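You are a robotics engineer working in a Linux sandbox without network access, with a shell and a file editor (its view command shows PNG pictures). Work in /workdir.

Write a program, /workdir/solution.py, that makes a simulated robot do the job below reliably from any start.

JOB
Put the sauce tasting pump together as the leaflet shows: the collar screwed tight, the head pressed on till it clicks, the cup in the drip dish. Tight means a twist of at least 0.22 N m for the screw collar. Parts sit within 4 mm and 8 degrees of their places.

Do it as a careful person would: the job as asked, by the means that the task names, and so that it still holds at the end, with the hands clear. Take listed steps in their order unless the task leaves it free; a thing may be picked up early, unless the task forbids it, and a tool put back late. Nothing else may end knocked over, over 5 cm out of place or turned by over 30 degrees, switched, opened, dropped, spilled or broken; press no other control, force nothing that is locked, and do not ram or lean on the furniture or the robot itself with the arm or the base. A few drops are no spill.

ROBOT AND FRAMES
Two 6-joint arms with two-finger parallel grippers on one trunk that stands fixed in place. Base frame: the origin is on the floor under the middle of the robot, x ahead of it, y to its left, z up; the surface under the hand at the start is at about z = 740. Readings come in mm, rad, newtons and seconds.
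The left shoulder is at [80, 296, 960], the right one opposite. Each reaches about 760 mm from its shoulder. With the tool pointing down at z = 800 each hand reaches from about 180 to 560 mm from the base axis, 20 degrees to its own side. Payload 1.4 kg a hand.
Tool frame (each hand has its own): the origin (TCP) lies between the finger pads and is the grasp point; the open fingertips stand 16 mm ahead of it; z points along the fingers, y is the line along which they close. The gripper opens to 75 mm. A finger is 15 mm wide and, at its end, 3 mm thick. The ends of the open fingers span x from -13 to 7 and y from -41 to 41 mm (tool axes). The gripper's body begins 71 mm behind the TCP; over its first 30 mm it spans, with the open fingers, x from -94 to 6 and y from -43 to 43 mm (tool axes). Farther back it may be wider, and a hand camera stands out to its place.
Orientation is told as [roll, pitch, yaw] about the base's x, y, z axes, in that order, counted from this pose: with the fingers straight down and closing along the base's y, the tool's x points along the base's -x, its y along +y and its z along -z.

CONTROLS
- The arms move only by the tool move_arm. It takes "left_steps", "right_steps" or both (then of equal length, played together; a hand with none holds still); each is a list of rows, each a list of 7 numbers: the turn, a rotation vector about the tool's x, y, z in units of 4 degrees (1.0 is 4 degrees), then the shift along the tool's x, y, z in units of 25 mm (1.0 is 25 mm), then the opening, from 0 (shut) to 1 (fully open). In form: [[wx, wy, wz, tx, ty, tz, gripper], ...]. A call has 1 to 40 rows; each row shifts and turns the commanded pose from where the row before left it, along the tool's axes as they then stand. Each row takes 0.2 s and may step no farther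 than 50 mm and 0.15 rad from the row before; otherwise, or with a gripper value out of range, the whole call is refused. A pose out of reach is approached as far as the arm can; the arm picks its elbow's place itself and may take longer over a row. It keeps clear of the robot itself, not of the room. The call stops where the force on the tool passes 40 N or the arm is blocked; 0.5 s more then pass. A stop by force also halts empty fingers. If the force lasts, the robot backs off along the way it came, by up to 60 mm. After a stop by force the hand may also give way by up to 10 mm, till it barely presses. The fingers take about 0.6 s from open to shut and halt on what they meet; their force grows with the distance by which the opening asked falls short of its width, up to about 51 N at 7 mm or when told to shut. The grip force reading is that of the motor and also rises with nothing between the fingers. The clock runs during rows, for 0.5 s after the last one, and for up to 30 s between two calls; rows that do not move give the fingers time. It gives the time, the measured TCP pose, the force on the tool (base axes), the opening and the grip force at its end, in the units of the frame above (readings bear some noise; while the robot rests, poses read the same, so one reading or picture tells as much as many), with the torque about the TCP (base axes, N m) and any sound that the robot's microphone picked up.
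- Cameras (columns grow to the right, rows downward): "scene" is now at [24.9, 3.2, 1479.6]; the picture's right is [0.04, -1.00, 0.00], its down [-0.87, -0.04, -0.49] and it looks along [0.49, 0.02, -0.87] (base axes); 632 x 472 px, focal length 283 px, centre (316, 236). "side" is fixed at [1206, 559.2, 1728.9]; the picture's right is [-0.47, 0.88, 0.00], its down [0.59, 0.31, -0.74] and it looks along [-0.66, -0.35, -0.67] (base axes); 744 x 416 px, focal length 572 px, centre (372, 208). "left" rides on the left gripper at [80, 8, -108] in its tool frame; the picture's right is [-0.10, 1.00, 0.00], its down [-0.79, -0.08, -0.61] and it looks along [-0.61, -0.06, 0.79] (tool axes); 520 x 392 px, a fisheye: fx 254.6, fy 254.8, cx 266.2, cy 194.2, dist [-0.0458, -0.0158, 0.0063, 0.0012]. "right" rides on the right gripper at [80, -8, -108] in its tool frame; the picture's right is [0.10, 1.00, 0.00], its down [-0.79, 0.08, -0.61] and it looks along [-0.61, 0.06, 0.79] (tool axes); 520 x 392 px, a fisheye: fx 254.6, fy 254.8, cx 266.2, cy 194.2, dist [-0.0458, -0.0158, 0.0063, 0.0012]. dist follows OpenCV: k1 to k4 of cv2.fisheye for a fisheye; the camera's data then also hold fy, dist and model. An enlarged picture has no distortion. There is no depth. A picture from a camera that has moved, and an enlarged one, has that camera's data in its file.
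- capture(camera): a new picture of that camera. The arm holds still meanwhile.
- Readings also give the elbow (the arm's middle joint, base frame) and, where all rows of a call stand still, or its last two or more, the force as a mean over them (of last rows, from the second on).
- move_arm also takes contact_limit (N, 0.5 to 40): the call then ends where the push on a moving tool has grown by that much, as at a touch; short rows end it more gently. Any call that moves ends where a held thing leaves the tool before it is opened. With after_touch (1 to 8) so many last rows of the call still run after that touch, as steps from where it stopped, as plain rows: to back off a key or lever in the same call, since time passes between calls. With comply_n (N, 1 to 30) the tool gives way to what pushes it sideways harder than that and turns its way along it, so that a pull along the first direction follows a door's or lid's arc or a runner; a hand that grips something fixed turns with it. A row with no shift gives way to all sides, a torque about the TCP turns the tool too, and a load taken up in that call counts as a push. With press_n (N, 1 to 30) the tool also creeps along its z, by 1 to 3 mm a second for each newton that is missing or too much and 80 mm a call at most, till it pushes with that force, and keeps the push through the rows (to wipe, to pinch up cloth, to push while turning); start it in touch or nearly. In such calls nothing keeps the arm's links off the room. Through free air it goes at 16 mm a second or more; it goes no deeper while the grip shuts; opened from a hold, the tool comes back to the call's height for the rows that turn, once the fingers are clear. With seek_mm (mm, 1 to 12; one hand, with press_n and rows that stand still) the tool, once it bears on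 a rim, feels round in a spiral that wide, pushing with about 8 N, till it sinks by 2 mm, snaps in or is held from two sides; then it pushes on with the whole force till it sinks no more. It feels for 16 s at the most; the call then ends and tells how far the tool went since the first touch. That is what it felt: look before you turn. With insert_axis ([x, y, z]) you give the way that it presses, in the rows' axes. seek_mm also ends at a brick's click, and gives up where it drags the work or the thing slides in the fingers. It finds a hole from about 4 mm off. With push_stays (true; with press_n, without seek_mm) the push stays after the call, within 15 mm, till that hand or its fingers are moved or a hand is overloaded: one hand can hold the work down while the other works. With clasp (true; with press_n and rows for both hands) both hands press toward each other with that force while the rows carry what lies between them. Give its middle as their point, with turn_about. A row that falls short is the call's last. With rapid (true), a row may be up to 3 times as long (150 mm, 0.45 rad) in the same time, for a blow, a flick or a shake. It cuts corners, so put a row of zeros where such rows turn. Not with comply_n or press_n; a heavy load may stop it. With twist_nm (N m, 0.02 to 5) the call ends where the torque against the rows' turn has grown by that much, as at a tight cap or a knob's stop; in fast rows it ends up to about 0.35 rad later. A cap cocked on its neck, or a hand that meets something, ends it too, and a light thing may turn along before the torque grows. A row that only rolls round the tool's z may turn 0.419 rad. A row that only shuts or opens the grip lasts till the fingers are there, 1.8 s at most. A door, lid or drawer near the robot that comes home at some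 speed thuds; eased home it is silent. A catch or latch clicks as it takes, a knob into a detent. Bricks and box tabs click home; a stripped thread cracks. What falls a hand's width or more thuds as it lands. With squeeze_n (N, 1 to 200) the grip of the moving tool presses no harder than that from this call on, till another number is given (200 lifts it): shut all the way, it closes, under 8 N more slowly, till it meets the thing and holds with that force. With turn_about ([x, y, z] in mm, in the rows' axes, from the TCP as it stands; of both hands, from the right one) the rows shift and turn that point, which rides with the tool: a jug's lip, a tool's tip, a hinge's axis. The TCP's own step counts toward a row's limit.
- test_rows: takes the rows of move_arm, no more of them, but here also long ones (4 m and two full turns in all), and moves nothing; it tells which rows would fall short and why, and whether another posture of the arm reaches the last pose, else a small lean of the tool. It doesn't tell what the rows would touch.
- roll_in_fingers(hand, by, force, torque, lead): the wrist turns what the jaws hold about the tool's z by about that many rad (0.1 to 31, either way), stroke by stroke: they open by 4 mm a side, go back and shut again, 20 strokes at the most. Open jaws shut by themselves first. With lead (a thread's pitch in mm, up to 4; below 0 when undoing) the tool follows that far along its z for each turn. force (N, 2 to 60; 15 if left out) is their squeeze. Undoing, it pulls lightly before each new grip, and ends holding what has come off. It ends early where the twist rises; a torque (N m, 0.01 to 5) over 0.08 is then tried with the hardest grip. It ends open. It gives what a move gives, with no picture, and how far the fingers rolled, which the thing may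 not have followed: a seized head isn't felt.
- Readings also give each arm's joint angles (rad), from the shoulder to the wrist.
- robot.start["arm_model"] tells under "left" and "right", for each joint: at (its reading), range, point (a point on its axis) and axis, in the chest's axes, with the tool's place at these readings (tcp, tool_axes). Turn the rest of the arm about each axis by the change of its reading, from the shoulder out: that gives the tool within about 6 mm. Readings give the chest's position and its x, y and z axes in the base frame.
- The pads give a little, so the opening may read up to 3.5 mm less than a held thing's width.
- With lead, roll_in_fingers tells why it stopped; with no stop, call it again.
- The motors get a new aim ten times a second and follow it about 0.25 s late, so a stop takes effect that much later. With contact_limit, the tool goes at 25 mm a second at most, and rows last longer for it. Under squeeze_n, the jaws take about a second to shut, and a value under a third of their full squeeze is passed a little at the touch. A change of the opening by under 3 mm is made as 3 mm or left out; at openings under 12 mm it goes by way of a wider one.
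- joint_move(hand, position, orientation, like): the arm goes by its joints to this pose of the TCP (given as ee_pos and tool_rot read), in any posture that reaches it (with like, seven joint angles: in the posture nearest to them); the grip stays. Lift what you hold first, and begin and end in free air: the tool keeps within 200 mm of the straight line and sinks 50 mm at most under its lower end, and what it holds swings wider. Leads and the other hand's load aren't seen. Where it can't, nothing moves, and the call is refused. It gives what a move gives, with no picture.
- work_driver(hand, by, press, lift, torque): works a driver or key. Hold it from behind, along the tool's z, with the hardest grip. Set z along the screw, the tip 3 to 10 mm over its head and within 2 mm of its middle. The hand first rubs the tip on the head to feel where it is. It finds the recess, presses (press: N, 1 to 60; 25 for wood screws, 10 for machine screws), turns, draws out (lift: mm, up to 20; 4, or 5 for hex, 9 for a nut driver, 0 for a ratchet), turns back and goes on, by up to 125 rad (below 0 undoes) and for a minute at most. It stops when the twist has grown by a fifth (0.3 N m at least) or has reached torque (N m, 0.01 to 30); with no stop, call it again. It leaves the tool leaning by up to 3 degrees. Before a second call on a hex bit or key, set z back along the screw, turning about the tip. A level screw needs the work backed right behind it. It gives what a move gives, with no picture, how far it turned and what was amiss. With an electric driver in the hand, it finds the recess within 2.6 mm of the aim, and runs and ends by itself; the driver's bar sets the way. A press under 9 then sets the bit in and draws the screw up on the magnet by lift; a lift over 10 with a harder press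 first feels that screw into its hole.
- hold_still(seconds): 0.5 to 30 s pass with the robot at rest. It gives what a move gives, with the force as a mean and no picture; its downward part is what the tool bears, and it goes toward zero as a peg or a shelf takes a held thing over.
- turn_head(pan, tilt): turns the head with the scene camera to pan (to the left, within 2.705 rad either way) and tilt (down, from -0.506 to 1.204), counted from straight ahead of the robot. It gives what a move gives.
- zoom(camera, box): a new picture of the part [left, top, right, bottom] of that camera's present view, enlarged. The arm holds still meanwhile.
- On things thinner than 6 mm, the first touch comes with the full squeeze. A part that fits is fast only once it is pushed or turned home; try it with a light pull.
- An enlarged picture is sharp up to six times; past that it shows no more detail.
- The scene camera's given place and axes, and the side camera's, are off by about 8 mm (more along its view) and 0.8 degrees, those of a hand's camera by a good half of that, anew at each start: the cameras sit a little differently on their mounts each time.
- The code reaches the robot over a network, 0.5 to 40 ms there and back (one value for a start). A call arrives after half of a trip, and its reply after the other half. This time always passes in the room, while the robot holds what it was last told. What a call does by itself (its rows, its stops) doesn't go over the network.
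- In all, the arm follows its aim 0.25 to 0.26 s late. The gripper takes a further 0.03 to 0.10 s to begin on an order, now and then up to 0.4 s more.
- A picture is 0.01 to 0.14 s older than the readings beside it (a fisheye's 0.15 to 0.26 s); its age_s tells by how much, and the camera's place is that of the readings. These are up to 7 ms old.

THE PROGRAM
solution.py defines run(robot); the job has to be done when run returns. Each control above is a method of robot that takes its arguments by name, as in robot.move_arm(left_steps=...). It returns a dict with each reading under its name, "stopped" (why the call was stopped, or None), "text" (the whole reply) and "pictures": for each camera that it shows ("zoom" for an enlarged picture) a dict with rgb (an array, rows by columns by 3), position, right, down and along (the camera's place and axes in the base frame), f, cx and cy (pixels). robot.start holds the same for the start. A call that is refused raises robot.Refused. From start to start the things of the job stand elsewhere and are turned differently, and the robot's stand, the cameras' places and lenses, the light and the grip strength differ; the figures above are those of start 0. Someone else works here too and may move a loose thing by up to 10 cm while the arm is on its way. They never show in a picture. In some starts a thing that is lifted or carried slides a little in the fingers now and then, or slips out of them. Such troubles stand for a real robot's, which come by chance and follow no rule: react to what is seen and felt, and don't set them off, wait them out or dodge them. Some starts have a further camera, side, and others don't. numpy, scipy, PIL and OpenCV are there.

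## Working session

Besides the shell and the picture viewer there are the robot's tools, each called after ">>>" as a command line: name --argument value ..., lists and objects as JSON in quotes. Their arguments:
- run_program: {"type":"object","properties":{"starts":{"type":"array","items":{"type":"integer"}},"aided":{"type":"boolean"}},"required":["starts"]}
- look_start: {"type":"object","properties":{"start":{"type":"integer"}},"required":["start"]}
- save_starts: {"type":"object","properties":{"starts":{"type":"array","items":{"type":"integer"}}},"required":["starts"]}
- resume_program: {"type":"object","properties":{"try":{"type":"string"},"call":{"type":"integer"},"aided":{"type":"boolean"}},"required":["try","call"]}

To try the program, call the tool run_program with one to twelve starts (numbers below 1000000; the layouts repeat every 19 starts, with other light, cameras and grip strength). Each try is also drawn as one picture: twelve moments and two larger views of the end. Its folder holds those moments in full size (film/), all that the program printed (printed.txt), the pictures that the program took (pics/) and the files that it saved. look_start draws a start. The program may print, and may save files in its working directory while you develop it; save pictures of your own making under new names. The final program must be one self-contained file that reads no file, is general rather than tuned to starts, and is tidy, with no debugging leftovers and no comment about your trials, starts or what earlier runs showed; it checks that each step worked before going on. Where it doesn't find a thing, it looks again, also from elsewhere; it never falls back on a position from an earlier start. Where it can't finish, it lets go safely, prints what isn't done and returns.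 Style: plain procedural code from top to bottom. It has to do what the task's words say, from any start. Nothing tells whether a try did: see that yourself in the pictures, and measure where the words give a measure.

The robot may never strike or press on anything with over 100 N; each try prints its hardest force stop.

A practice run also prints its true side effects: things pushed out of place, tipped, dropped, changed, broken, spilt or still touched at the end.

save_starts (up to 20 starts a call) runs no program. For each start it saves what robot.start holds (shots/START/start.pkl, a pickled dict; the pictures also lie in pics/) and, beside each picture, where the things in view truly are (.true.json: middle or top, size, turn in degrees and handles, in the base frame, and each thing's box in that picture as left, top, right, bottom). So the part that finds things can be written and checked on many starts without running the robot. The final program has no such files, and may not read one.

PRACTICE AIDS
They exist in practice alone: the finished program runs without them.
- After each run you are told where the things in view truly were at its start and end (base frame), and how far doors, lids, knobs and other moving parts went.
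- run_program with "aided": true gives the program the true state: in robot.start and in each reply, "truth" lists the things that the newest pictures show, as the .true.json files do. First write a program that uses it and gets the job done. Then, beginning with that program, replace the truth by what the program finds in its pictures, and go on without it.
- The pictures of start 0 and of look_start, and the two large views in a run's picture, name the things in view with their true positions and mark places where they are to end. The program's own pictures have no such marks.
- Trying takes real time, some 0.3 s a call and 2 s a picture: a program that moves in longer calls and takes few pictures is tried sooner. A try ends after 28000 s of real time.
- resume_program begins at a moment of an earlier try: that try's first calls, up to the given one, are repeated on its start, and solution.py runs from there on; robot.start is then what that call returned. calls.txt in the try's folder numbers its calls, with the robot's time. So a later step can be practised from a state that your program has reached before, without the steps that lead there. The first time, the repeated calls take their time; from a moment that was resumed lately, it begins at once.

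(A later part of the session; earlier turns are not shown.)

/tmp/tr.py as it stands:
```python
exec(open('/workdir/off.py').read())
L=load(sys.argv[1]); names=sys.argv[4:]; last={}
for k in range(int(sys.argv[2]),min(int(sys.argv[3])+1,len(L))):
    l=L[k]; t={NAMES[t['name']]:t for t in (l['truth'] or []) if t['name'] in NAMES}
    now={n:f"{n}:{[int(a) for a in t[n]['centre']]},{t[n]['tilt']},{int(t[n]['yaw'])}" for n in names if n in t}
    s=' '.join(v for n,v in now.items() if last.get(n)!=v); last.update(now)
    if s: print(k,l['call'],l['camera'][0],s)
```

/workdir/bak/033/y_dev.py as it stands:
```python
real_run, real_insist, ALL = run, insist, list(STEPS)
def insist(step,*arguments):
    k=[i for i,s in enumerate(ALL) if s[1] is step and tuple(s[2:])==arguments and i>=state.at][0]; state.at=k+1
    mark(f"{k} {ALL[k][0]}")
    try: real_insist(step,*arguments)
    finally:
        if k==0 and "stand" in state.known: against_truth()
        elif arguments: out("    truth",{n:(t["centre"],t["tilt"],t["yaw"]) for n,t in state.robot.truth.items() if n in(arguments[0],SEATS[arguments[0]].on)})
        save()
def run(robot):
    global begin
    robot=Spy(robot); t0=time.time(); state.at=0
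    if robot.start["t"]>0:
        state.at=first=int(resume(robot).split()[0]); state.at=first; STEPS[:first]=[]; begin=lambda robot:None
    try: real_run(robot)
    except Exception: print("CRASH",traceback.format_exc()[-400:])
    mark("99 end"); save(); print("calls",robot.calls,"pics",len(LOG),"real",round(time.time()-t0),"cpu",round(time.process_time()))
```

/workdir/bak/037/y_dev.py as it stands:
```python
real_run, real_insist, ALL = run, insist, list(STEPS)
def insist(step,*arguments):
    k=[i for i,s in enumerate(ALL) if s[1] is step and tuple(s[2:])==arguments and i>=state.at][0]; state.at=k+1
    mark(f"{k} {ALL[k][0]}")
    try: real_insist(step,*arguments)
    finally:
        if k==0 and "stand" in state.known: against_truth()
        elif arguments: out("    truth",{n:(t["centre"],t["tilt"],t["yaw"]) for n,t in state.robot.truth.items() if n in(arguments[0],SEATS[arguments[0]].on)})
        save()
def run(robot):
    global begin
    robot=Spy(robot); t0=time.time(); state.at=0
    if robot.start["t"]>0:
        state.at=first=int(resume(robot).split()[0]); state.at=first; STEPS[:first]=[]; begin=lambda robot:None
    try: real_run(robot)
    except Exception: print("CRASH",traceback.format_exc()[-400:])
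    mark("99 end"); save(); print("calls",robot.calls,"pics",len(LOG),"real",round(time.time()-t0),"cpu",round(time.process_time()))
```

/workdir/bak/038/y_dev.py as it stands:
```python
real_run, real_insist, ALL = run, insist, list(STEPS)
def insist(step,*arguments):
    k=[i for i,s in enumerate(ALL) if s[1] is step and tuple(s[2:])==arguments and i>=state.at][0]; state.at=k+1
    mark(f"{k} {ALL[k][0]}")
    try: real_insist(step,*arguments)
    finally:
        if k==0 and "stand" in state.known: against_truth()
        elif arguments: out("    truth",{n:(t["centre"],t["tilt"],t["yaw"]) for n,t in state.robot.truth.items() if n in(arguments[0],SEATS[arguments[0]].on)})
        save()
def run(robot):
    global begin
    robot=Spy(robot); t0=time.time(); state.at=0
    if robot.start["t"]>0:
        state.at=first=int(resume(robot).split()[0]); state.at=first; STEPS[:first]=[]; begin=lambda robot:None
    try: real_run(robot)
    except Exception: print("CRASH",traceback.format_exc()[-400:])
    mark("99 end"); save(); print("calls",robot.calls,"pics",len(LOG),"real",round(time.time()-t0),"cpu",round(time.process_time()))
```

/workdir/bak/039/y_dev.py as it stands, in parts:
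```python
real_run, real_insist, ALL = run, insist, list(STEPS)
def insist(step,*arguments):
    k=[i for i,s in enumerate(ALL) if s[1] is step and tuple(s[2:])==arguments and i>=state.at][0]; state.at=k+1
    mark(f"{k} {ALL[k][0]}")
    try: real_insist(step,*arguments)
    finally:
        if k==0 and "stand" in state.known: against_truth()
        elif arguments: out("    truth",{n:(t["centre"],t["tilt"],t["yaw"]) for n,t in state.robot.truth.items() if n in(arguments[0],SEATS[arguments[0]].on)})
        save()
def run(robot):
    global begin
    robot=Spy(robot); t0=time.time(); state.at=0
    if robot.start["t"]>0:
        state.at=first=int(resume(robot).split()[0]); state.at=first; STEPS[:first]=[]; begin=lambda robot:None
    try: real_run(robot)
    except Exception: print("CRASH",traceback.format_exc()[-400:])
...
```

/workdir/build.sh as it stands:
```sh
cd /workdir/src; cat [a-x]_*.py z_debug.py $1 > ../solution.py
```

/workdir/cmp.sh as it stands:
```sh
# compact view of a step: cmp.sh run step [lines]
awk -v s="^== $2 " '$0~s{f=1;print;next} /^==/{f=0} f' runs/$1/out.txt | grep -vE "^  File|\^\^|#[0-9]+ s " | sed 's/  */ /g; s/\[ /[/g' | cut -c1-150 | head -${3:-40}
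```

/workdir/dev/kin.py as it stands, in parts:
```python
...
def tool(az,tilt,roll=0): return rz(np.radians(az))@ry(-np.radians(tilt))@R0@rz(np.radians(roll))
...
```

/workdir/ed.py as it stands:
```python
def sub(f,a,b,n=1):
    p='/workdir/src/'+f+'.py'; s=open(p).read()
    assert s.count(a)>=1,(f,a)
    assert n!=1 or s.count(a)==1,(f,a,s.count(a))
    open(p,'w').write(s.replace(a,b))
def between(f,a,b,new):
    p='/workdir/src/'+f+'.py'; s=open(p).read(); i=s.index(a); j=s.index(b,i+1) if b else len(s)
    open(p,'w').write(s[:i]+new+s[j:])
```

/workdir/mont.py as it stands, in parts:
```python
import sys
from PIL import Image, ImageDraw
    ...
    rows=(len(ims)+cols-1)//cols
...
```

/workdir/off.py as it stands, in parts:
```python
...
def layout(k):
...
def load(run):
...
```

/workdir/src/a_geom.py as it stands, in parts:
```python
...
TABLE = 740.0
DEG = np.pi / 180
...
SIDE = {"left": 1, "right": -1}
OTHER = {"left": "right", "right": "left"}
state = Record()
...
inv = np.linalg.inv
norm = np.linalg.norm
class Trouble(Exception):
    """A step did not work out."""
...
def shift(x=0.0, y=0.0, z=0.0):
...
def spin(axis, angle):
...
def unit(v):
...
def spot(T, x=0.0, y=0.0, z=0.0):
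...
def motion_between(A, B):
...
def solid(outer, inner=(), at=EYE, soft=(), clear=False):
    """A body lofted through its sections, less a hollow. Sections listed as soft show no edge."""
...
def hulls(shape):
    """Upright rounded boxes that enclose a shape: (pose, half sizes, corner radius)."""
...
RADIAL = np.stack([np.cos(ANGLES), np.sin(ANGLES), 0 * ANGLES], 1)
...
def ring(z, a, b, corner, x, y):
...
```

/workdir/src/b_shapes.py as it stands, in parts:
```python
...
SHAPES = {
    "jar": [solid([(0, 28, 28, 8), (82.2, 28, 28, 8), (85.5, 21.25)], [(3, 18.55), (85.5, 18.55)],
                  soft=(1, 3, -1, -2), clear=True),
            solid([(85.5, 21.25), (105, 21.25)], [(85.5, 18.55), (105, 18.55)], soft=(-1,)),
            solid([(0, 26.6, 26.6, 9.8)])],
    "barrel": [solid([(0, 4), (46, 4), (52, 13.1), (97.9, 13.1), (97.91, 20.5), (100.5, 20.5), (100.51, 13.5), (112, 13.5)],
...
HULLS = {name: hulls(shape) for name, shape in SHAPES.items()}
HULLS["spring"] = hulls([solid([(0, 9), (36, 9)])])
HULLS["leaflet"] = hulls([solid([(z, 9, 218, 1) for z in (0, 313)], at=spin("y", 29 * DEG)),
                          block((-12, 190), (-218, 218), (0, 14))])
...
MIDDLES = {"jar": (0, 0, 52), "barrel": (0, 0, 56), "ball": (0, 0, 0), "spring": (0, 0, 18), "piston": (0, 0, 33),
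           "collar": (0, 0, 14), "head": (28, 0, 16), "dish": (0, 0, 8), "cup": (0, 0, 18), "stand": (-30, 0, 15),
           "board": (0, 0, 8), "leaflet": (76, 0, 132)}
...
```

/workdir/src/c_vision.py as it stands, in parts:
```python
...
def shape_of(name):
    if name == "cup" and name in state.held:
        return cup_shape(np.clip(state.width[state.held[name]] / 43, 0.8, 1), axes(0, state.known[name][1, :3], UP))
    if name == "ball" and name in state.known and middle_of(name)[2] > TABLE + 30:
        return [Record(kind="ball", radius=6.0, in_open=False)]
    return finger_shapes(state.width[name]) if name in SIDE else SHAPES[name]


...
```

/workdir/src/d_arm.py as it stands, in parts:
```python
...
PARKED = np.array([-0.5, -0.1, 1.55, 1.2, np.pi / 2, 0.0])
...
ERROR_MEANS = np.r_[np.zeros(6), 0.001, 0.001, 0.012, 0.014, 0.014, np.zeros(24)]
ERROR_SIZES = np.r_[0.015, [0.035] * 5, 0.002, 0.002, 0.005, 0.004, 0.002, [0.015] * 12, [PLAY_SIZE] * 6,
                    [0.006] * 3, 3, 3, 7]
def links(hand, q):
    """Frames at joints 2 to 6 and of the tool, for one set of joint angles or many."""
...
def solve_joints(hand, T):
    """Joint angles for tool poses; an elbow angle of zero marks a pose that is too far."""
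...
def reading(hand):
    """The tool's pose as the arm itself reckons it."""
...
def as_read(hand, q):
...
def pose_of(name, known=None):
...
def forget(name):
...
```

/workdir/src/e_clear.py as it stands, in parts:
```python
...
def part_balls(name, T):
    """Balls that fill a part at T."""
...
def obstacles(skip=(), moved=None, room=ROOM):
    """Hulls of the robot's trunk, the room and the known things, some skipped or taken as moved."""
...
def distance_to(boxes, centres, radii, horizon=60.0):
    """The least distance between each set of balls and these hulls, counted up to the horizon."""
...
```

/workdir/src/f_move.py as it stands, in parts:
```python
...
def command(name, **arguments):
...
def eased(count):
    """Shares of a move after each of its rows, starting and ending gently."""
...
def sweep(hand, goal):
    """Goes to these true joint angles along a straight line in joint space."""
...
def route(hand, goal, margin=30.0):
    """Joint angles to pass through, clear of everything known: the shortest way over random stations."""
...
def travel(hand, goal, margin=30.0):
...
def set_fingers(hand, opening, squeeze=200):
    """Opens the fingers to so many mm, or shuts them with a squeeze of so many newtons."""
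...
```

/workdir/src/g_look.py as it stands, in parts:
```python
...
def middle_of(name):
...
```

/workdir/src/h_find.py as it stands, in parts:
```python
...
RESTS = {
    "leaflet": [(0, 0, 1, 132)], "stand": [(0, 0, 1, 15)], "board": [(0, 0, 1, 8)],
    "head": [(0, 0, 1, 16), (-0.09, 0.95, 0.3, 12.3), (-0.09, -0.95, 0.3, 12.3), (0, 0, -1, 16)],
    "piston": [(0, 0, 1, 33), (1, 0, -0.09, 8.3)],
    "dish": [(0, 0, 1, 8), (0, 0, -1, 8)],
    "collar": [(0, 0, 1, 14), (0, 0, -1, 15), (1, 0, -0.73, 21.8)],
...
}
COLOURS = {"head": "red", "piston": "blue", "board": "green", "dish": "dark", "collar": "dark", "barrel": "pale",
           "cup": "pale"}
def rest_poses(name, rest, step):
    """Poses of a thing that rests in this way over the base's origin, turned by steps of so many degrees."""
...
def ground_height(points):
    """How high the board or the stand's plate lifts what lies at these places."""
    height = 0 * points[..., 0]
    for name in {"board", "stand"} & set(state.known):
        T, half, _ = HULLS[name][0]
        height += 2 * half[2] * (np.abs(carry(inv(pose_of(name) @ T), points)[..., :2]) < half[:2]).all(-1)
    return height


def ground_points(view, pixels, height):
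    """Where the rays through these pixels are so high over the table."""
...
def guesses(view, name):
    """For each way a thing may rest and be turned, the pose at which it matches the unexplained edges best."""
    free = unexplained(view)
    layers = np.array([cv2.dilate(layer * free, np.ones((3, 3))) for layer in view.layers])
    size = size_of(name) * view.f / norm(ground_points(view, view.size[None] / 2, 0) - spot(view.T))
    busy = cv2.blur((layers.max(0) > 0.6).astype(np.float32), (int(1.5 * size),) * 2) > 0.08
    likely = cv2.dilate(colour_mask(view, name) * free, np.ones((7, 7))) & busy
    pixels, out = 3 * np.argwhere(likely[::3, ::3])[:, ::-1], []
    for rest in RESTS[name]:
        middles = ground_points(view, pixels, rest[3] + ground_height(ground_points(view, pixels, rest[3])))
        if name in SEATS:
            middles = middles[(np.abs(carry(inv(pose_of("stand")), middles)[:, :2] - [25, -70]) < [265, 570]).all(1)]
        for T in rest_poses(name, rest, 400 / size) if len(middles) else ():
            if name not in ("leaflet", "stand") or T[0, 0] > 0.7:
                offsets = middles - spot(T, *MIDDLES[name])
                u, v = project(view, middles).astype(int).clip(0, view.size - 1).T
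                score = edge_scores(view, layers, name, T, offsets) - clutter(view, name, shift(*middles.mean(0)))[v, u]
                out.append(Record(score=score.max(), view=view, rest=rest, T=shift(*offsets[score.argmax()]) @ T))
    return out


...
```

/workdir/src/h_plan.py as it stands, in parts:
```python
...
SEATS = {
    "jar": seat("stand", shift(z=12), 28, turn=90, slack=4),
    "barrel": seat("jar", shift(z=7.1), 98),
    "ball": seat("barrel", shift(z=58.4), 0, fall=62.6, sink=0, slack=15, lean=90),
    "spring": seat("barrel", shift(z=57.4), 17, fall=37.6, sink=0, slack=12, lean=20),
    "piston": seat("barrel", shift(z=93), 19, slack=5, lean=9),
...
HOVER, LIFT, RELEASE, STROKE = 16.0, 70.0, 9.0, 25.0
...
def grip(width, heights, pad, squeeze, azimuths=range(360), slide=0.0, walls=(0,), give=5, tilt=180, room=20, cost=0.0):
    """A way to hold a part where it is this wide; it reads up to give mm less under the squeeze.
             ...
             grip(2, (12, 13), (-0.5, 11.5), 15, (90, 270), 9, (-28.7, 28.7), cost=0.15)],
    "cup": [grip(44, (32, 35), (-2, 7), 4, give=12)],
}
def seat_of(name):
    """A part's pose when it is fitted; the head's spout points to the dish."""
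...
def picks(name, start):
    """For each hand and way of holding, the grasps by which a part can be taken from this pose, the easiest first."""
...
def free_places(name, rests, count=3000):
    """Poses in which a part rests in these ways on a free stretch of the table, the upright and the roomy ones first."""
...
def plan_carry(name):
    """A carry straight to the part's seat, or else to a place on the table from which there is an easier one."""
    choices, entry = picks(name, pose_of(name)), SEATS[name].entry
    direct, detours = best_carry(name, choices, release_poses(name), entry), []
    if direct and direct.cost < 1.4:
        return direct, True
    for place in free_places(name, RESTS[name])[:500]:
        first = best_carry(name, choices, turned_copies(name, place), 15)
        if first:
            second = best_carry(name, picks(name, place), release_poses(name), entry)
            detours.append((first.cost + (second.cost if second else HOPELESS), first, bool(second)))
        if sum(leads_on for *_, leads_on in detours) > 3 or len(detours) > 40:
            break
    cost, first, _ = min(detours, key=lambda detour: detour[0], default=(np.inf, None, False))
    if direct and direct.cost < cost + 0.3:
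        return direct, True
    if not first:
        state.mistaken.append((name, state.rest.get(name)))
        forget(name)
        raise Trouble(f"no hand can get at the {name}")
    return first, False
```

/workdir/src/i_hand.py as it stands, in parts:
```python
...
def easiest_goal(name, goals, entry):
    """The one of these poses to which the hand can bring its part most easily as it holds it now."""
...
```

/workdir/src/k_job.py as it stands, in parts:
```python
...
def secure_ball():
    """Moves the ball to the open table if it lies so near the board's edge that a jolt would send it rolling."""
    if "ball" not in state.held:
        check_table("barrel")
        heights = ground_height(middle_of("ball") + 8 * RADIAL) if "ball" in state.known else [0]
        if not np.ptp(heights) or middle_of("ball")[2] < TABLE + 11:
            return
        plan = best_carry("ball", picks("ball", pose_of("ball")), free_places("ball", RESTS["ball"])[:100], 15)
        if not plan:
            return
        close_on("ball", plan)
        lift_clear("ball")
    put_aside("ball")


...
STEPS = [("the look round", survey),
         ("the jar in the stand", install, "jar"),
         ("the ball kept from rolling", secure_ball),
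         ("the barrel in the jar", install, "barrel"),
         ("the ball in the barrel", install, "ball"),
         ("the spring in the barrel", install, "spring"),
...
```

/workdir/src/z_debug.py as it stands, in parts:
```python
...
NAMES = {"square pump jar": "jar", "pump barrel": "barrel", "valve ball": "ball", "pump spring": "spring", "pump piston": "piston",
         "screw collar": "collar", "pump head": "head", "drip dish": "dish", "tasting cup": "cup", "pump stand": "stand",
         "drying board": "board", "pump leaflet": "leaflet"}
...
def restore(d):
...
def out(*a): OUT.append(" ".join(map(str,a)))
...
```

```bash
cd /workdir; cat /tmp/rp.py; python - <<'E'
exec(open('/workdir/off.py').read())
for run in ('039_start115','039_start96'):
    M=pickle.load(open(f'runs/{run}/marks.pkl','rb'))
    for m in M[1:4]:
        restore(m['state']); print(run,m['label'],'ball' in state.known and (middle_of('ball'),spot(inv(pose_of('board')),*middle_of('ball'))), middle_of('board'),state.finder.get('ball'))
L=load('039_start105'); restore(L[246]['state'] if 'head' in L[246]['state']['known'] else L[245]['state']); 
print(pose_of('head'))
for hand,hold,g,c in picks('head',pose_of('head')): print(hand,hold.width,len(hold.grasps),len(g),c[:3], np.round(np.percentile(np.degrees(np.arccos(-(pose_of('head')@g)[:,2,2])),[0,50,100])) if len(g) else '')
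E
grep -n "ball" runs/039_start115/out.txt | head; python /tmp/tr.py 039_start115 0 70 ball barrel board
```

```text
exec(open('/workdir/off.py').read())
import collections
seed=int(sys.argv[1]); R=np.random.default_rng(seed); N=int(sys.argv[2]); names=sys.argv[3:] or list(SEATS)
for name in names:
  for ri,rest in enumerate(RESTS[name]):
    bad=[]; n=0
    while n<(N if ri==0 else N//3):
        k=R.integers(19); layout(k)
        if 'board' not in state.known: continue
        for h in SIDE: state.known[h]=ERROR_MEANS+ERROR_SIZES*R.normal(size=35)*0.8
        for m in SEATS:
            if m==name: break
            state.known[m]=seat_of(m); state.fitted.append(m)
        s=spot(pose_of('stand')); p=np.array([s[0]+R.uniform(-200,175),s[1]+R.uniform(-400,420),0])
        T=shift(*p)@spin('z',R.uniform(0,6.3))@rest_poses(name,rest,360)[0]; T=shift(z=ground_height(spot(T,*MIDDLES[name])[None])[0])@T
        b=part_balls(name,T); forget(name)
        boxes=[x for x in obstacles() if not (x[1][2]<6 and x[1][0]>70 and x[1][1]>100 and x[1][1]<120)]
        if distance_to(boxes,b[:,:3],b[:,3])<8 or (b[:,0]-b[:,3]).min()<s[0]-225: continue
        state.known[name]=T; n+=1
        ch=picks(name,T)
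        if not any(len(c) for *_,c in ch): bad.append((k,*np.round(spot(T,*MIDDLES[name])[:2]).astype(int).tolist(),int(distance_to(boxes[len(TRUNK):],b[:,:3],b[:,3]))))
    print(name,ri,len(bad),'/',n,[tuple(map(int,x)) for x in bad[:7]],flush=True)
039_start115 1 the jar in the stand (array([233.41,  86.77, 746.36]), array([-83.45, -50.33,   6.57])) [313.38 142.46 748.01] scene
039_start115 2 the ball kept from rolling (array([233.58,  88.73, 746.44]), array([-83.85, -50.55,   6.63])) [314.1  144.43 748.01] scene
039_start115 3 the barrel in the jar (array([233.57,  88.94, 746.47]), array([-83.89, -50.38,   6.66])) [314.16 144.44 748.01] scene
039_start96 1 the jar in the stand (array([227.58,  87.  , 746.25]), array([-84.17, -50.4 ,   6.29])) [308.27 142.81 747.99] scene
039_start96 2 the ball kept from rolling (array([228.76,  89.17, 746.32]), array([-83.86, -50.07,   6.36])) [309.21 144.56 748.  ] scene
039_start96 3 the barrel in the jar (array([229.01,  89.28, 746.35]), array([-83.66, -50.  ,   6.39])) [309.29 144.56 747.99] scene
[[  0.62   0.79  -0.   305.98]
 [  0.79  -0.62  -0.02 229.64]
 [ -0.02   0.01  -1.   782.16]
 [  0.     0.     0.     1.  ]]
left 38 4114 1 [3.16] [1. 1. 1.]
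right 38 4114 0 [] 
left 38 1627 0 [] 
right 38 1627 0 [] 
left 21 3353 524 [0.99 0.99 1.02] [ 1. 17. 54.]
right 21 3353 5 [1.55 1.7  2.24] [42. 55. 58.]
24:    located ball 0.77 scene [227.92  85.7  746.  ] [0. 0. 1.]
25:      #22 s ball q0.66 sh0.94 s0 d[0.  0.  0.1][1.8 0.2 1.1]
40:   off truth: {'jar': [8.0, 2.0, 0.0], 'barrel': [0.0, 5.0, 5.0], 'ball': [4.0, 6.0, -8.0], 'spring': [4.0, 7.0, 0.0], 'piston': [6.0, 5.0, 0.0], 'dish': [5.0, 1.0, -0.0], 'cup': [7.0, 2.0, 0.0], 'collar': [8.0, 3.0, 1.0], 'head': [3.0, 9.0, 0.0], 'stand': [5.0, 4.0, -0.0], 'board': [2.0, 6.0, 0.0]}
44:      #38 s ball q0.73 sh0.91 s0 d[0.  0.  0.2][-0.3 -0.2  0. ]
92:== 2 the ball kept from rolling at call 176 t 190
94:      #57 s ball q0.77 sh0.94 s0 d[0.  0.  0.2][-0.1  0.2  0.1]
103:      #59 s ball q0.77 sh0.94 s0 d[0.  0.  0.2][-0.   0.1 -0. ]
171:== 4 the ball in the barrel at call 318 t 315
172:      #80 s ball q-0.07 sh0.84 s0 d[0. 0. 0.][ 0.3 -0.   0. ]
173:      #81 s ball q-0.13 sh0.84 s0 d[-0.  0. -0.][ 0.4  0.2 -0. ]
0 5 s ball:[229, 81, 754],0,-109 barrel:[315, 197, 761],81,48
23 31 l board:[311, 136, 767],0,-87
65 216 l ball:[1681, 1101, 6],126,-40 barrel:[312, 198, 823],81,48
66 220 l ball:[2554, 1677, 6],42,-106 barrel:[443, -101, 952],1,74
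67 225 l barrel:[444, -103, 926],2,74
69 237 l barrel:[439, -103, 918],0,74
```

```bash
cd /workdir; cat > /tmp/slips.py <<'E'
import glob,re,pickle,sys
sys.path.insert(0,'/workdir')
exec(open('/workdir/off.py').read())
for run in sorted(glob.glob('/workdir/runs/0[2-9]*_start*')+glob.glob('/workdir/runs/1*_start*')):
    if run.split('/')[-1]<(sys.argv[1] if len(sys.argv)>1 else '0'): continue
    try: txt=open(run+'/out.txt').read()
    except Exception: continue
    calls=[int(c) for c in re.findall(r'!! (\d+) move_arm stopped in row \d+ \(\w+ hand\): the held thing left the tool[^\n]*\[(?!\'heard: crack\'\])',txt)]
    if not calls: continue
    L=pickle.load(open(run+'/log.pkl','rb'))
    for c in calls:
        b=[l for l in L if l['call']<c]
        if not b: continue
        b=b[-1]; held=list(b['state']['held']); n=held[0] if held else b.get('fits',[('?',)])[-1][0]
        tb=[t for t in b['truth'] or [] if NAMES.get(t['name'])==n]
        ta=[t for l in L if l['call']>c for t in l['truth'] or [] if NAMES.get(t['name'])==n]
        f=lambda t:(np.round(t[0]['centre']).astype(int).tolist(),t[0]['tilt']) if t else None
        print(run.split('/')[-1],c,n,'carry' if held else 'lift',f(tb),'->',f(ta))
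E
python /tmp/slips.py; sh cmp.sh 039_start96 4 50 | grep -v "board\|stand q\|jar q\|barrel q"
```

```text
027_start4 1587 cup carry ([382, -307, 823], 0) -> ([363, -255, 758], 0)
031_start40 1603 cup lift ([323, -225, 758], 0) -> ([322, -226, 820], 2)
031_start40 1671 cup lift ([375, -182, 758], 0) -> None
033_start59 328 barrel lift ([365, -229, 753], 82) -> ([381, -216, 753], 82)
033_start63 2060 cup lift ([408, -230, 758], 0) -> ([411, -228, 758], 2)
033_start63 2291 cup lift ([371, -49, 772], 0) -> ([370, -49, 772], 0)
033_start64 2133 cup lift ([365, -236, 759], 81) -> ([365, -237, 826], 77)
033_start64 2140 cup carry ([365, -237, 826], 77) -> ([279, 5, 758], 0)
033_start64 2324 cup lift ([361, -206, 758], 0) -> ([361, -204, 822], 1)
034_start63 378 cup carry ([400, -236, 824], 1) -> ([485, -129, 763], 162)
034_start64 261 cup lift ([562, -208, 758], 0) -> ([560, -208, 823], 1)
034_start64 270 cup carry ([560, -208, 823], 1) -> ([520, -233, 757], 81)
034_start65 248 cup lift ([372, -211, 758], 0) -> ([372, -211, 825], 1)
034_start65 521 cup lift ([370, -212, 758], 0) -> ([370, -211, 821], 1)
034_start66 252 cup lift ([468, -105, 758], 0) -> ([467, -105, 825], 1)
034_start66 528 cup lift ([472, -102, 758], 0) -> ([472, -101, 827], 0)
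035_start63 168 cup carry ([410, -227, 824], 7) -> ([380, 363, 759], 81)
036_start64 116 cup lift ([554, -213, 758], 0) -> ([553, -213, 825], 0)
036_start65 116 cup lift ([366, -209, 758], 0) -> ([364, -209, 826], 0)
036_start65 196 cup lift ([368, -210, 758], 0) -> ([368, -210, 821], 1)
036_start65 279 cup carry ([369, -215, 824], 1) -> ([384, -260, 872], 12)
036_start65 333 cup lift ([415, -371, 758], 0) -> ([415, -372, 827], 0)
036_start66 108 cup lift ([466, -104, 758], 0) -> ([464, -105, 825], 1)
036_start66 235 cup lift ([464, -107, 758], 0) -> ([463, -108, 826], 1)
036_start66 305 cup lift ([467, -107, 758], 0) -> ([465, -107, 827], 1)
036_start67 259 cup lift ([513, -207, 758], 0) -> ([511, -209, 824], 1)
036_start67 338 cup lift ([515, -212, 758], 0) -> ([514, -212, 825], 0)
037_start85 1467 cup carry ([460, -104, 826], 0) -> ([313, 92, 759], 80)
037_start85 1525 cup carry ([311, 92, 826], 80) -> ([419, 104, 772], 0)
039_start105 1330 head carry ([241, 192, 823], 73) -> ([323, 253, 764], 180)
039_start124 337 barrel lift ([383, -215, 753], 82) -> ([425, -192, 753], 82)
== 4 the ball in the barrel at call 324 t 320
 plan right True 1.66 12 0.15
 #82 r ball q0.52 sh0.88 s1 d[0. 0. 0.7][-1.7 3.1 2.4]
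 #83 r ball q0.55 sh1.00 s1 d[-0.1 -0. 0.2][-0.4 1.4 2.9]
 #84 r ball q0.44 sh0.96 s1 d[0. 0.1 1.4][0.4 1.6 -0.2]
 take: missing 7.9 lag [1.12 -3.25 -7.32]
 TROUBLE the fingers do not get down to the ball
 plan right True 1.15 12 15.85
 #89 r ball q0.58 sh1.00 s1 d[0.1 0.1 0.1][-2.3 -1.5 0.7]
 #90 r ball q0.65 sh1.00 s0 d[-0.1 0.6 -1.1][0.2 -0.2 0.6]
 #91 r ball q0.70 sh1.00 s2 d[-0. 0.4 -0.8][1.2 -0.5 0.9]
 take: missing 6.42 lag [1.26 -1.49 -8.17]
 TROUBLE the fingers do not get down to the ball
 plan left True 1.03 12 11.51
 #95 l ball q0.64 sh1.00 s0 d[-0. 0. -0.][0.2 1. -0.1]
 #96 l ball q0.71 sh1.00 s0 d[-0.3 0.1 -0.9][0.9 0. 0.5]
 #97 l ball q0.75 sh1.00 s2 d[-0.4 0.4 -2. ][-0.4 -1.3 0.5]
 take: missing 4.32 lag [-1.36 1.69 -9.61]
 #98 l ball q0.68 sh1.00 s1 d[-0. 0.1 -0.1][0.8 -0. 0.7]
 width 10.4 force 24.7
 grasp off [-0.1 -0.41 0.37 -2.43 -0.59 1.75]
 #99 l ball q0.78 sh0.62 s0 d[-0.3 0. -0.2][0.1 -0.3 -1. ]
 goal cost 0.23
 #100 l ball q0.81 sh0.62 s0 d[-0.2 0.2 0.1][-0. -0.2 -0.1]
 goal cost 0.22
 #101 l ball q0.89 sh0.62 s0 d[-0.1 -0. 0. ][-0.1 -0.2 0.7]
 #102 r ball q0.00 sh0.00 s0 d[0. 0. 0.][0. 0. 0.]
 off [-0.1 -0.21 -0.03 0.81 -1.67 -0.75]
 #103 l ball q0.89 sh0.68 s0 d[-0.1 -0.1 0. ][0.1 -0.1 0.9]
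 #104 r ball q0.00 sh0.00 s0 d[0. 0. 0.][0. 0. 0.]
 off [0.03 -0.11 -0.08 -0.25 -0.53 -1.42]
 fit: lag [0.72 -0.5 3.05]
 #105 l ball q0.89 sh0.59 s0 d[-0.2 0.4 0. ][-0. 0. 0.2]
 #106 r ball q0.00 sh0.00 s0 d[0. 0. 0.][0. 0. 0.]
 fit: off [0.16 0.47 0.12 -0.6 1.61 -2.51]
 #107 l ball q1.00 sh1.00 s0 d[0. 0. 0.][-0.3 0.3 0.3]
 in seat [-0.01 -0.01 -0. 0.36 -0.18 0.12]
 truth {'barrel': ([441.0, -100.0, 813.0], 0, 81.0), 'ball': ([441.0, -100.0, 815.0], 42, 84.0)}
```

```bash
cd /workdir; python - <<'E'
exec(open('/workdir/off.py').read())
for n,u in (('head',(0,1,-.2)),('cup',(1,0,-.3)),('collar',(1,0,1.)),('collar',(1,0,.8)),('dish',(0,1,.7)),('dish',(1,0,.7))):
    u=unit(np.array(u,float)); P=np.vstack([ring(*r) for p in SHAPES[n] if p.kind=='solid' for r in p.outer])
    print(n,u,np.dot(MIDDLES[n],u)-(P@u).min())
E
python - <<'E'
from ed import *
sub('h_find','''< half[:2]).all(-1)''','''< half[:2] + 3).all(-1)''')
sub('h_find','''ground_height(ground_points(view, pixels, rest[3])))''','''ground_height(ground_points(view, pixels, rest[3] + 4)))''')
sub('k_job','''        heights = ground_height(middle_of("ball") + 8 * RADIAL) if "ball" in state.known else [0]
        if not np.ptp(heights) or middle_of("ball")[2] < TABLE + 11:
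            return
''','''        if "ball" not in state.known or middle_of("ball")[2] < TABLE + 10 or ground_height(middle_of("ball") + 11 * RADIAL).all():
            return
''')
sub('h_find','''COLOURS = {''','''# Ways of standing on an edge from which a part that was upside down tips over into a handier rest.
TIPPING = {"head": [(0, 1, -0.2, 21.3), (0, -1, -0.2, 21.3)], "cup": [(1, 0, -0.3, 26.4)], "collar": [(1, 0, 0.8, 28.8)]}
COLOURS = {''')
sub('h_plan','''    for place in free_places(name, RESTS[name])[:500]:''','''    tipping = TIPPING.get(name, []) if pose_of(name)[2, 2] < -0.3 else []
    for place in free_places(name, RESTS[name][bool(tipping):] + tipping)[:500]:''')
sub('h_plan','''    "cup": [grip(44, (32, 35), (-2, 7), 4, give=12)],''','''    "cup": [grip(44, (32, 35), (-2, 7), 4, give=12), grip(34, (6, 10), (-1, 8), 4, give=10, cost=0.8)],''')
sub('c_vision','state.width[state.held[name]] / 43','state.width[state.held[name]] / (state.hold.width - 1)')
E
cat > /tmp/chain.py <<'E'
exec(open('/workdir/off.py').read())
seed=int(sys.argv[1]); R=np.random.default_rng(seed); N=int(sys.argv[2])
for spec in sys.argv[3:]:
    name,ri=spec.split(':'); rest=RESTS[name][int(ri)]; res=[]; t0=time.time()
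    while len(res)<N:
        k=R.integers(19); layout(k)
        if 'board' not in state.known: continue
        for h in SIDE: state.known[h]=ERROR_MEANS+ERROR_SIZES*R.normal(size=35)*0.8
        for m in SEATS:
            if m==name: break
            state.known[m]=seat_of(m); state.fitted.append(m)
        s=spot(pose_of('stand')); p=np.array([s[0]+R.uniform(-170,100),s[1]+R.uniform(-300,320),0])
        T=shift(*p)@spin('z',R.uniform(0,6.3))@rest_poses(name,rest,360)[0]; T=shift(z=ground_height(spot(T,*MIDDLES[name])[None])[0])@T
        b=part_balls(name,T); forget(name)
        boxes=[x for x in obstacles() if not (x[1][2]<6 and x[1][0]>70 and x[1][1]>100 and x[1][1]<120)]
        if distance_to(boxes,b[:,:3],b[:,3])<5 or (b[:,0]-b[:,3]).min()<s[0]-225: continue
        state.known[name]=T; way=''
        for _ in range(4):
            try: plan,direct=plan_carry(name)
            except Trouble: way+='X'; break
            if direct: way+='D'; break
            G=plan.goal; up=G[2,:3]; way+=f'{up[2]:.1f}>'
            tip=[t for t in TIPPING.get(name,[]) if norm(unit(np.array(t[:3],float))-up)<.03 or (name!='head' and abs(unit(np.array(t[:3],float))[2]-up[2])<.03)]
            if tip:
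                new={'head':RESTS['head'][1 if up[1]>0 else 2],'cup':RESTS['cup'][1],'collar':RESTS['collar'][0]}[name]
                c=rest_poses(name,new,10); c=c[np.argmax((c[:,:3,:3]*G[:3,:3]).sum((1,2)))] if name=='head' else c[np.argmax(c[:,:3,2]@G[:3,2])]
                G=shift(*spot(G,*MIDDLES[name])[:2])@c
            state.known[name]=G
        res.append(way)
    print(spec,res,round((time.time()-t0)/N),flush=True)
E
nproc; (python /tmp/chain.py 1 10 head:3 & python /tmp/chain.py 2 10 cup:2 cup:1 & python /tmp/chain.py 3 10 collar:1 & python /tmp/chain.py 4 10 collar:2 & wait)
```

```text
head [ 0.    0.98 -0.2 ] 21.278600662472098
cup [ 0.96  0.   -0.29] 26.436005472078453
collar [0.71 0.   0.71] 28.072139213086082
collar [0.78 0.   0.62] 28.814059068425316
dish [0.   0.82 0.57] 25.068496767862097
dish [0.82 0.   0.57] 28.099654873780064
2
cup:2 ['X', 'X', 'X', 'X', 'X', 'X', 'X', 'X', 'X', 'X'] 5
cup:1 ['D', 'D', 'D', 'D', 'X', 'D', 'D', 'D', 'D', '0.2>D'] 2
collar:2 ['0.6>D', '-0.6>D', '0.6>D', '-0.6>0.6>D', '0.6>D', 'D', 'D', '-0.6>D', 'D', '0.6>D'] 8
collar:1 ['-0.6>D', '-0.6>D', '-0.6>D', '-0.6>D', '-0.6>D', '-0.6>D', '-0.6>D', '-0.6>D', '-0.6>D', '-0.6>D'] 11
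head:3 ['-0.2>1.0>D', '-0.2>1.0>D', '-0.2>1.0>D', '-0.2>1.0>D', '-0.2>D', '-0.2>D', '-0.2>D', '-0.2>1.0>D', '-0.2>1.0>D', '-0.2>D'] 45
```

```bash
cd /workdir; python - <<'E'
from ed import *
sub('h_plan','grip(34, (6, 10), (-1, 8), 4, give=10, cost=0.8)','grip(37, (6, 10), (-1, 8), 4, give=12, cost=0.8)')
sub('b_shapes','''HULLS["leaflet"]''','''HULLS["cup"] = hulls([solid([(0, 15.6), (19, 18.7), (34.5, 21.2), (36, 22.2)])])
HULLS["leaflet"]''')
E
(python /tmp/chain.py 2 10 cup:2 cup:0 & python /tmp/chain.py 3 16 cup:1 jar:1 piston:1 spring:1 & wait)
```

```text
cup:1 ['0.2>D', 'D', 'D', '0.2>D', 'D', '1.0>D', 'D', 'D', 'D', 'D', 'D', '0.2>D', '0.2>D', 'D', 'D', 'D'] 3
cup:2 ['-0.3>D', '-0.3>D', '-0.3>D', '-0.3>D', '-0.3>D', '-0.3>D', '-0.3>D', '-0.3>D', '-0.3>D', '-0.3>D'] 10
jar:1 ['D', 'D', 'D', 'D', '0.0>D', 'D', 'D', '0.0>D', 'D', '0.0>D', '0.0>D', 'D', '0.0>D', 'D', 'D', 'D'] 5
cup:0 ['D', 'D', 'D', 'D', 'D', 'D', 'D', 'D', 'D', 'D'] 2
piston:1 ['D', 'D', 'D', 'D', 'D', 'D', 'D', 'D', 'D', 'D', 'D', '-0.1>D', 'D', 'D', 'D', '-0.1>D'] 2
spring:1 ['D', 'D', 'D', 'D', 'D', '0.0>D', 'D', 'D', 'D', 'D', 'D', 'D', 'D', 'D', 'D', '0.0>D'] 3
```

```bash
cd /workdir; cat src/y_cup.py; grep "^==" runs/039_start124/out.txt runs/039_start105/out.txt | cut -c1-110; sed -n 1,60p runs/039_start105/calls.txt | head -3
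```

```text
real_set=set_fingers
MODE=[None]
def set_fingers(hand, opening, squeeze=200):
    if squeeze!=6.01: return real_set(hand,opening,squeeze)
    W=[]
    for o,s in MODE[0]:
        real_set(hand,o,s); W.append(f"{state.width[hand]}/{state.reply[hand+'_grip_force']}")
    out("W",*W); MODE.append(" ".join(W))
def run(robot):
    robot=Spy(robot); begin(robot); survey(); name="cup"
    GRIPS["cup"]=[grip(44,(32,35),(-2,7),6.01,stop=33)]
    modes={"P39":[(48,200),(43.5,200),(39,200)],"P40.5":[(48,200),(44.3,200),(40.5,200)],"P38":[(47,200),(38,200)]}
    for k in range(9):
        label=list(modes)[k%3]; MODE[:]=[modes[label]]; want=(20,54)[k%2]; n0=len(OUT)
        globals()["drawbacks"]=lambda name,hand,start,grasps: np.abs(np.degrees(np.arccos(-(start@grasps)[:,2,2]))-want)/20
        try:
            check_table(name); start=pose_of(name)
            plan=best_carry(name,picks(name,start),turned_copies(name,start),15)
            if not plan: print(label,"no plan"); continue
            close_on(name,plan); hand=plan.hand; g=lambda:f"{state.width[hand]}/{state.reply[hand+'_grip_force']}"
            lift_clear(name); w=[g()]; ok=still_held(name); h0=state.known[name]; q=joints_now(hand)
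            for _ in range(2): travel(hand,PARKED); travel(hand,q)
            w.append(g()); ok2=still_held(name); m=motion_between(h0,state.known[name])
            print(label,hand,round(np.degrees(np.arccos(-(start@plan.grasp)[2,2]))),MODE[1:],*w,ok,ok2,"slip",round(norm(m[:3])/DEG,1),round(norm(m[3:]),1))
            set_down(name,turned_copies(name,start))
        except Trouble as t: print(label,want,MODE[1:],"TROUBLE",str(t)[:90]); recover()
        for o in OUT[n0:]:
            if "!!" in o: print(o[:40],o[-18:])
        for n in list(state.held):
            with suppress(Trouble): put_aside(n)
        save()
        if any("crack" in o for o in OUT): break
    park(); save()
runs/039_start124/out.txt:== 0 the look round at call 0 t 0
runs/039_start124/out.txt:== 1 the jar in the stand at call 75 t 104
runs/039_start124/out.txt:== 2 the ball kept from rolling at call 228 t 239
runs/039_start124/out.txt:== 3 the barrel in the jar at call 232 t 247
runs/039_start124/out.txt:== 4 the ball in the barrel at call 568 t 558
runs/039_start124/out.txt:== 5 the spring in the barrel at call 655 t 647
runs/039_start124/out.txt:== 6 the piston in the barrel at call 891 t 872
runs/039_start124/out.txt:== 7 the barrel in the middle of the jar at call 999 t 972
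runs/039_start124/out.txt:== 8 the collar on the jar at call 1064 t 1043
runs/039_start124/out.txt:== 9 the collar screwed tight at call 1217 t 1186
runs/039_start124/out.txt:== 10 the head clicked on at call 1356 t 1386
runs/039_start124/out.txt:== 11 the head upright at call 1640 t 1736
runs/039_start124/out.txt:== 12 the dish in its frame at call 1647 t 1745
runs/039_start124/out.txt:== 13 the cup in the dish at call 1765 t 1876
runs/039_start124/out.txt:== 14 the spout over the cup at call 1873 t 1997
runs/039_start124/out.txt:== 15 the cup in the middle of the dish at call 1880 t 2005
runs/039_start124/out.txt:== 99 end at call 1889 t 2021
runs/039_start105/out.txt:== 0 the look round at call 0 t 0
runs/039_start105/out.txt:== 1 the jar in the stand at call 75 t 102
runs/039_start105/out.txt:== 2 the ball kept from rolling at call 178 t 196
runs/039_start105/out.txt:== 3 the barrel in the jar at call 182 t 204
runs/039_start105/out.txt:== 4 the ball in the barrel at call 405 t 411
runs/039_start105/out.txt:== 5 the spring in the barrel at call 497 t 504
runs/039_start105/out.txt:== 6 the piston in the barrel at call 762 t 774
runs/039_start105/out.txt:== 7 the barrel in the middle of the jar at call 869 t 873
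runs/039_start105/out.txt:== 8 the collar on the jar at call 940 t 946
runs/039_start105/out.txt:== 9 the collar screwed tight at call 1150 t 1132
runs/039_start105/out.txt:== 10 the head clicked on at call 1286 t 1331
runs/039_start105/out.txt:== 99 end at call 1582 t 1835
1 3.2 s move_arm
2 5.3 s move_arm
3 6.5 s turn_head
```

```bash
cd /workdir; cat > src/y_drop.py <<'E'
real_hover=hover; DROPS={}; R=np.random.default_rng()
def hover(name,goals,entry):
    if DROPS.get(name,0)<=0: return real_hover(name,goals,entry)
    DROPS[name]-=1
    hand=state.held[name]; goal=easiest_goal(name,goals,entry)
    q=solve_joints(hand, shift(z=entry+HOVER+12)@goal@inv(state.known[name]))
    travel(OTHER[hand],PARKED)
    way=route(hand,q); k=R.integers(len(way))
    for s in way[:k]: sweep(hand,s)
    start,end=solve_joints(hand,state.aim[hand]),as_read(hand,way[k])
    poses=links(hand,np.linspace(start,end,21))[-1]
    pace=np.abs([norm(motion_between(A,B).reshape(2,3),axis=1) for A,B in zip(poses,poses[1:])]).max(0)
    count=int(20*max(pace[0]/0.13,pace[1]/38))+3
    aims=links(hand,start+eased(count)[:,None]*(end-start))[-1][:min(R.integers(2,count+1),40)]
    poses=np.array([state.aim[hand],*aims]); steps=inv(poses[:-1])@poses[1:]
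    g=np.full(len(steps),state.grip[hand]); g[-2:]=min((state.hold.width+14)/75,1)
    rows=np.column_stack([Rotation.from_matrix(steps[:,:3,:3]).as_rotvec()/(4*DEG),steps[:,:3,3]/25,g])
    command("move_arm",**{hand+"_steps":rows.tolist()}); state.aim[hand]=reading(hand); state.grip[hand]=g[-1]
    print("    drop",name,np.round(middle_of(name)),round(pose_of(name)[2,2],1),"call",state.robot.calls)
    set_fingers(hand,0,10); state.robot.hold_still(seconds=1); command("hold_still",seconds=1)
    t=[t for t in state.robot.r.capture(camera="scene").get("truth",[]) if NAMES.get(t["name"])==name]; state.robot.calls+=1
    print("      ->",t and (t[0]["centre"],t[0]["tilt"]))
    state.tries=0
    raise Trouble("dropped")
E
cat src/y_dev.py src/y_drop.py > src/y_dropcup.py; cat >> src/y_dropcup.py <<'E'
DROPS.update(cup=5,dish=2)
STEPS[:]=[STEPS[0],*STEPS[12:14],STEPS[15]]
E
sh build.sh y_dropcup.py; python -c "import solution"
```

```text
(no output)
```

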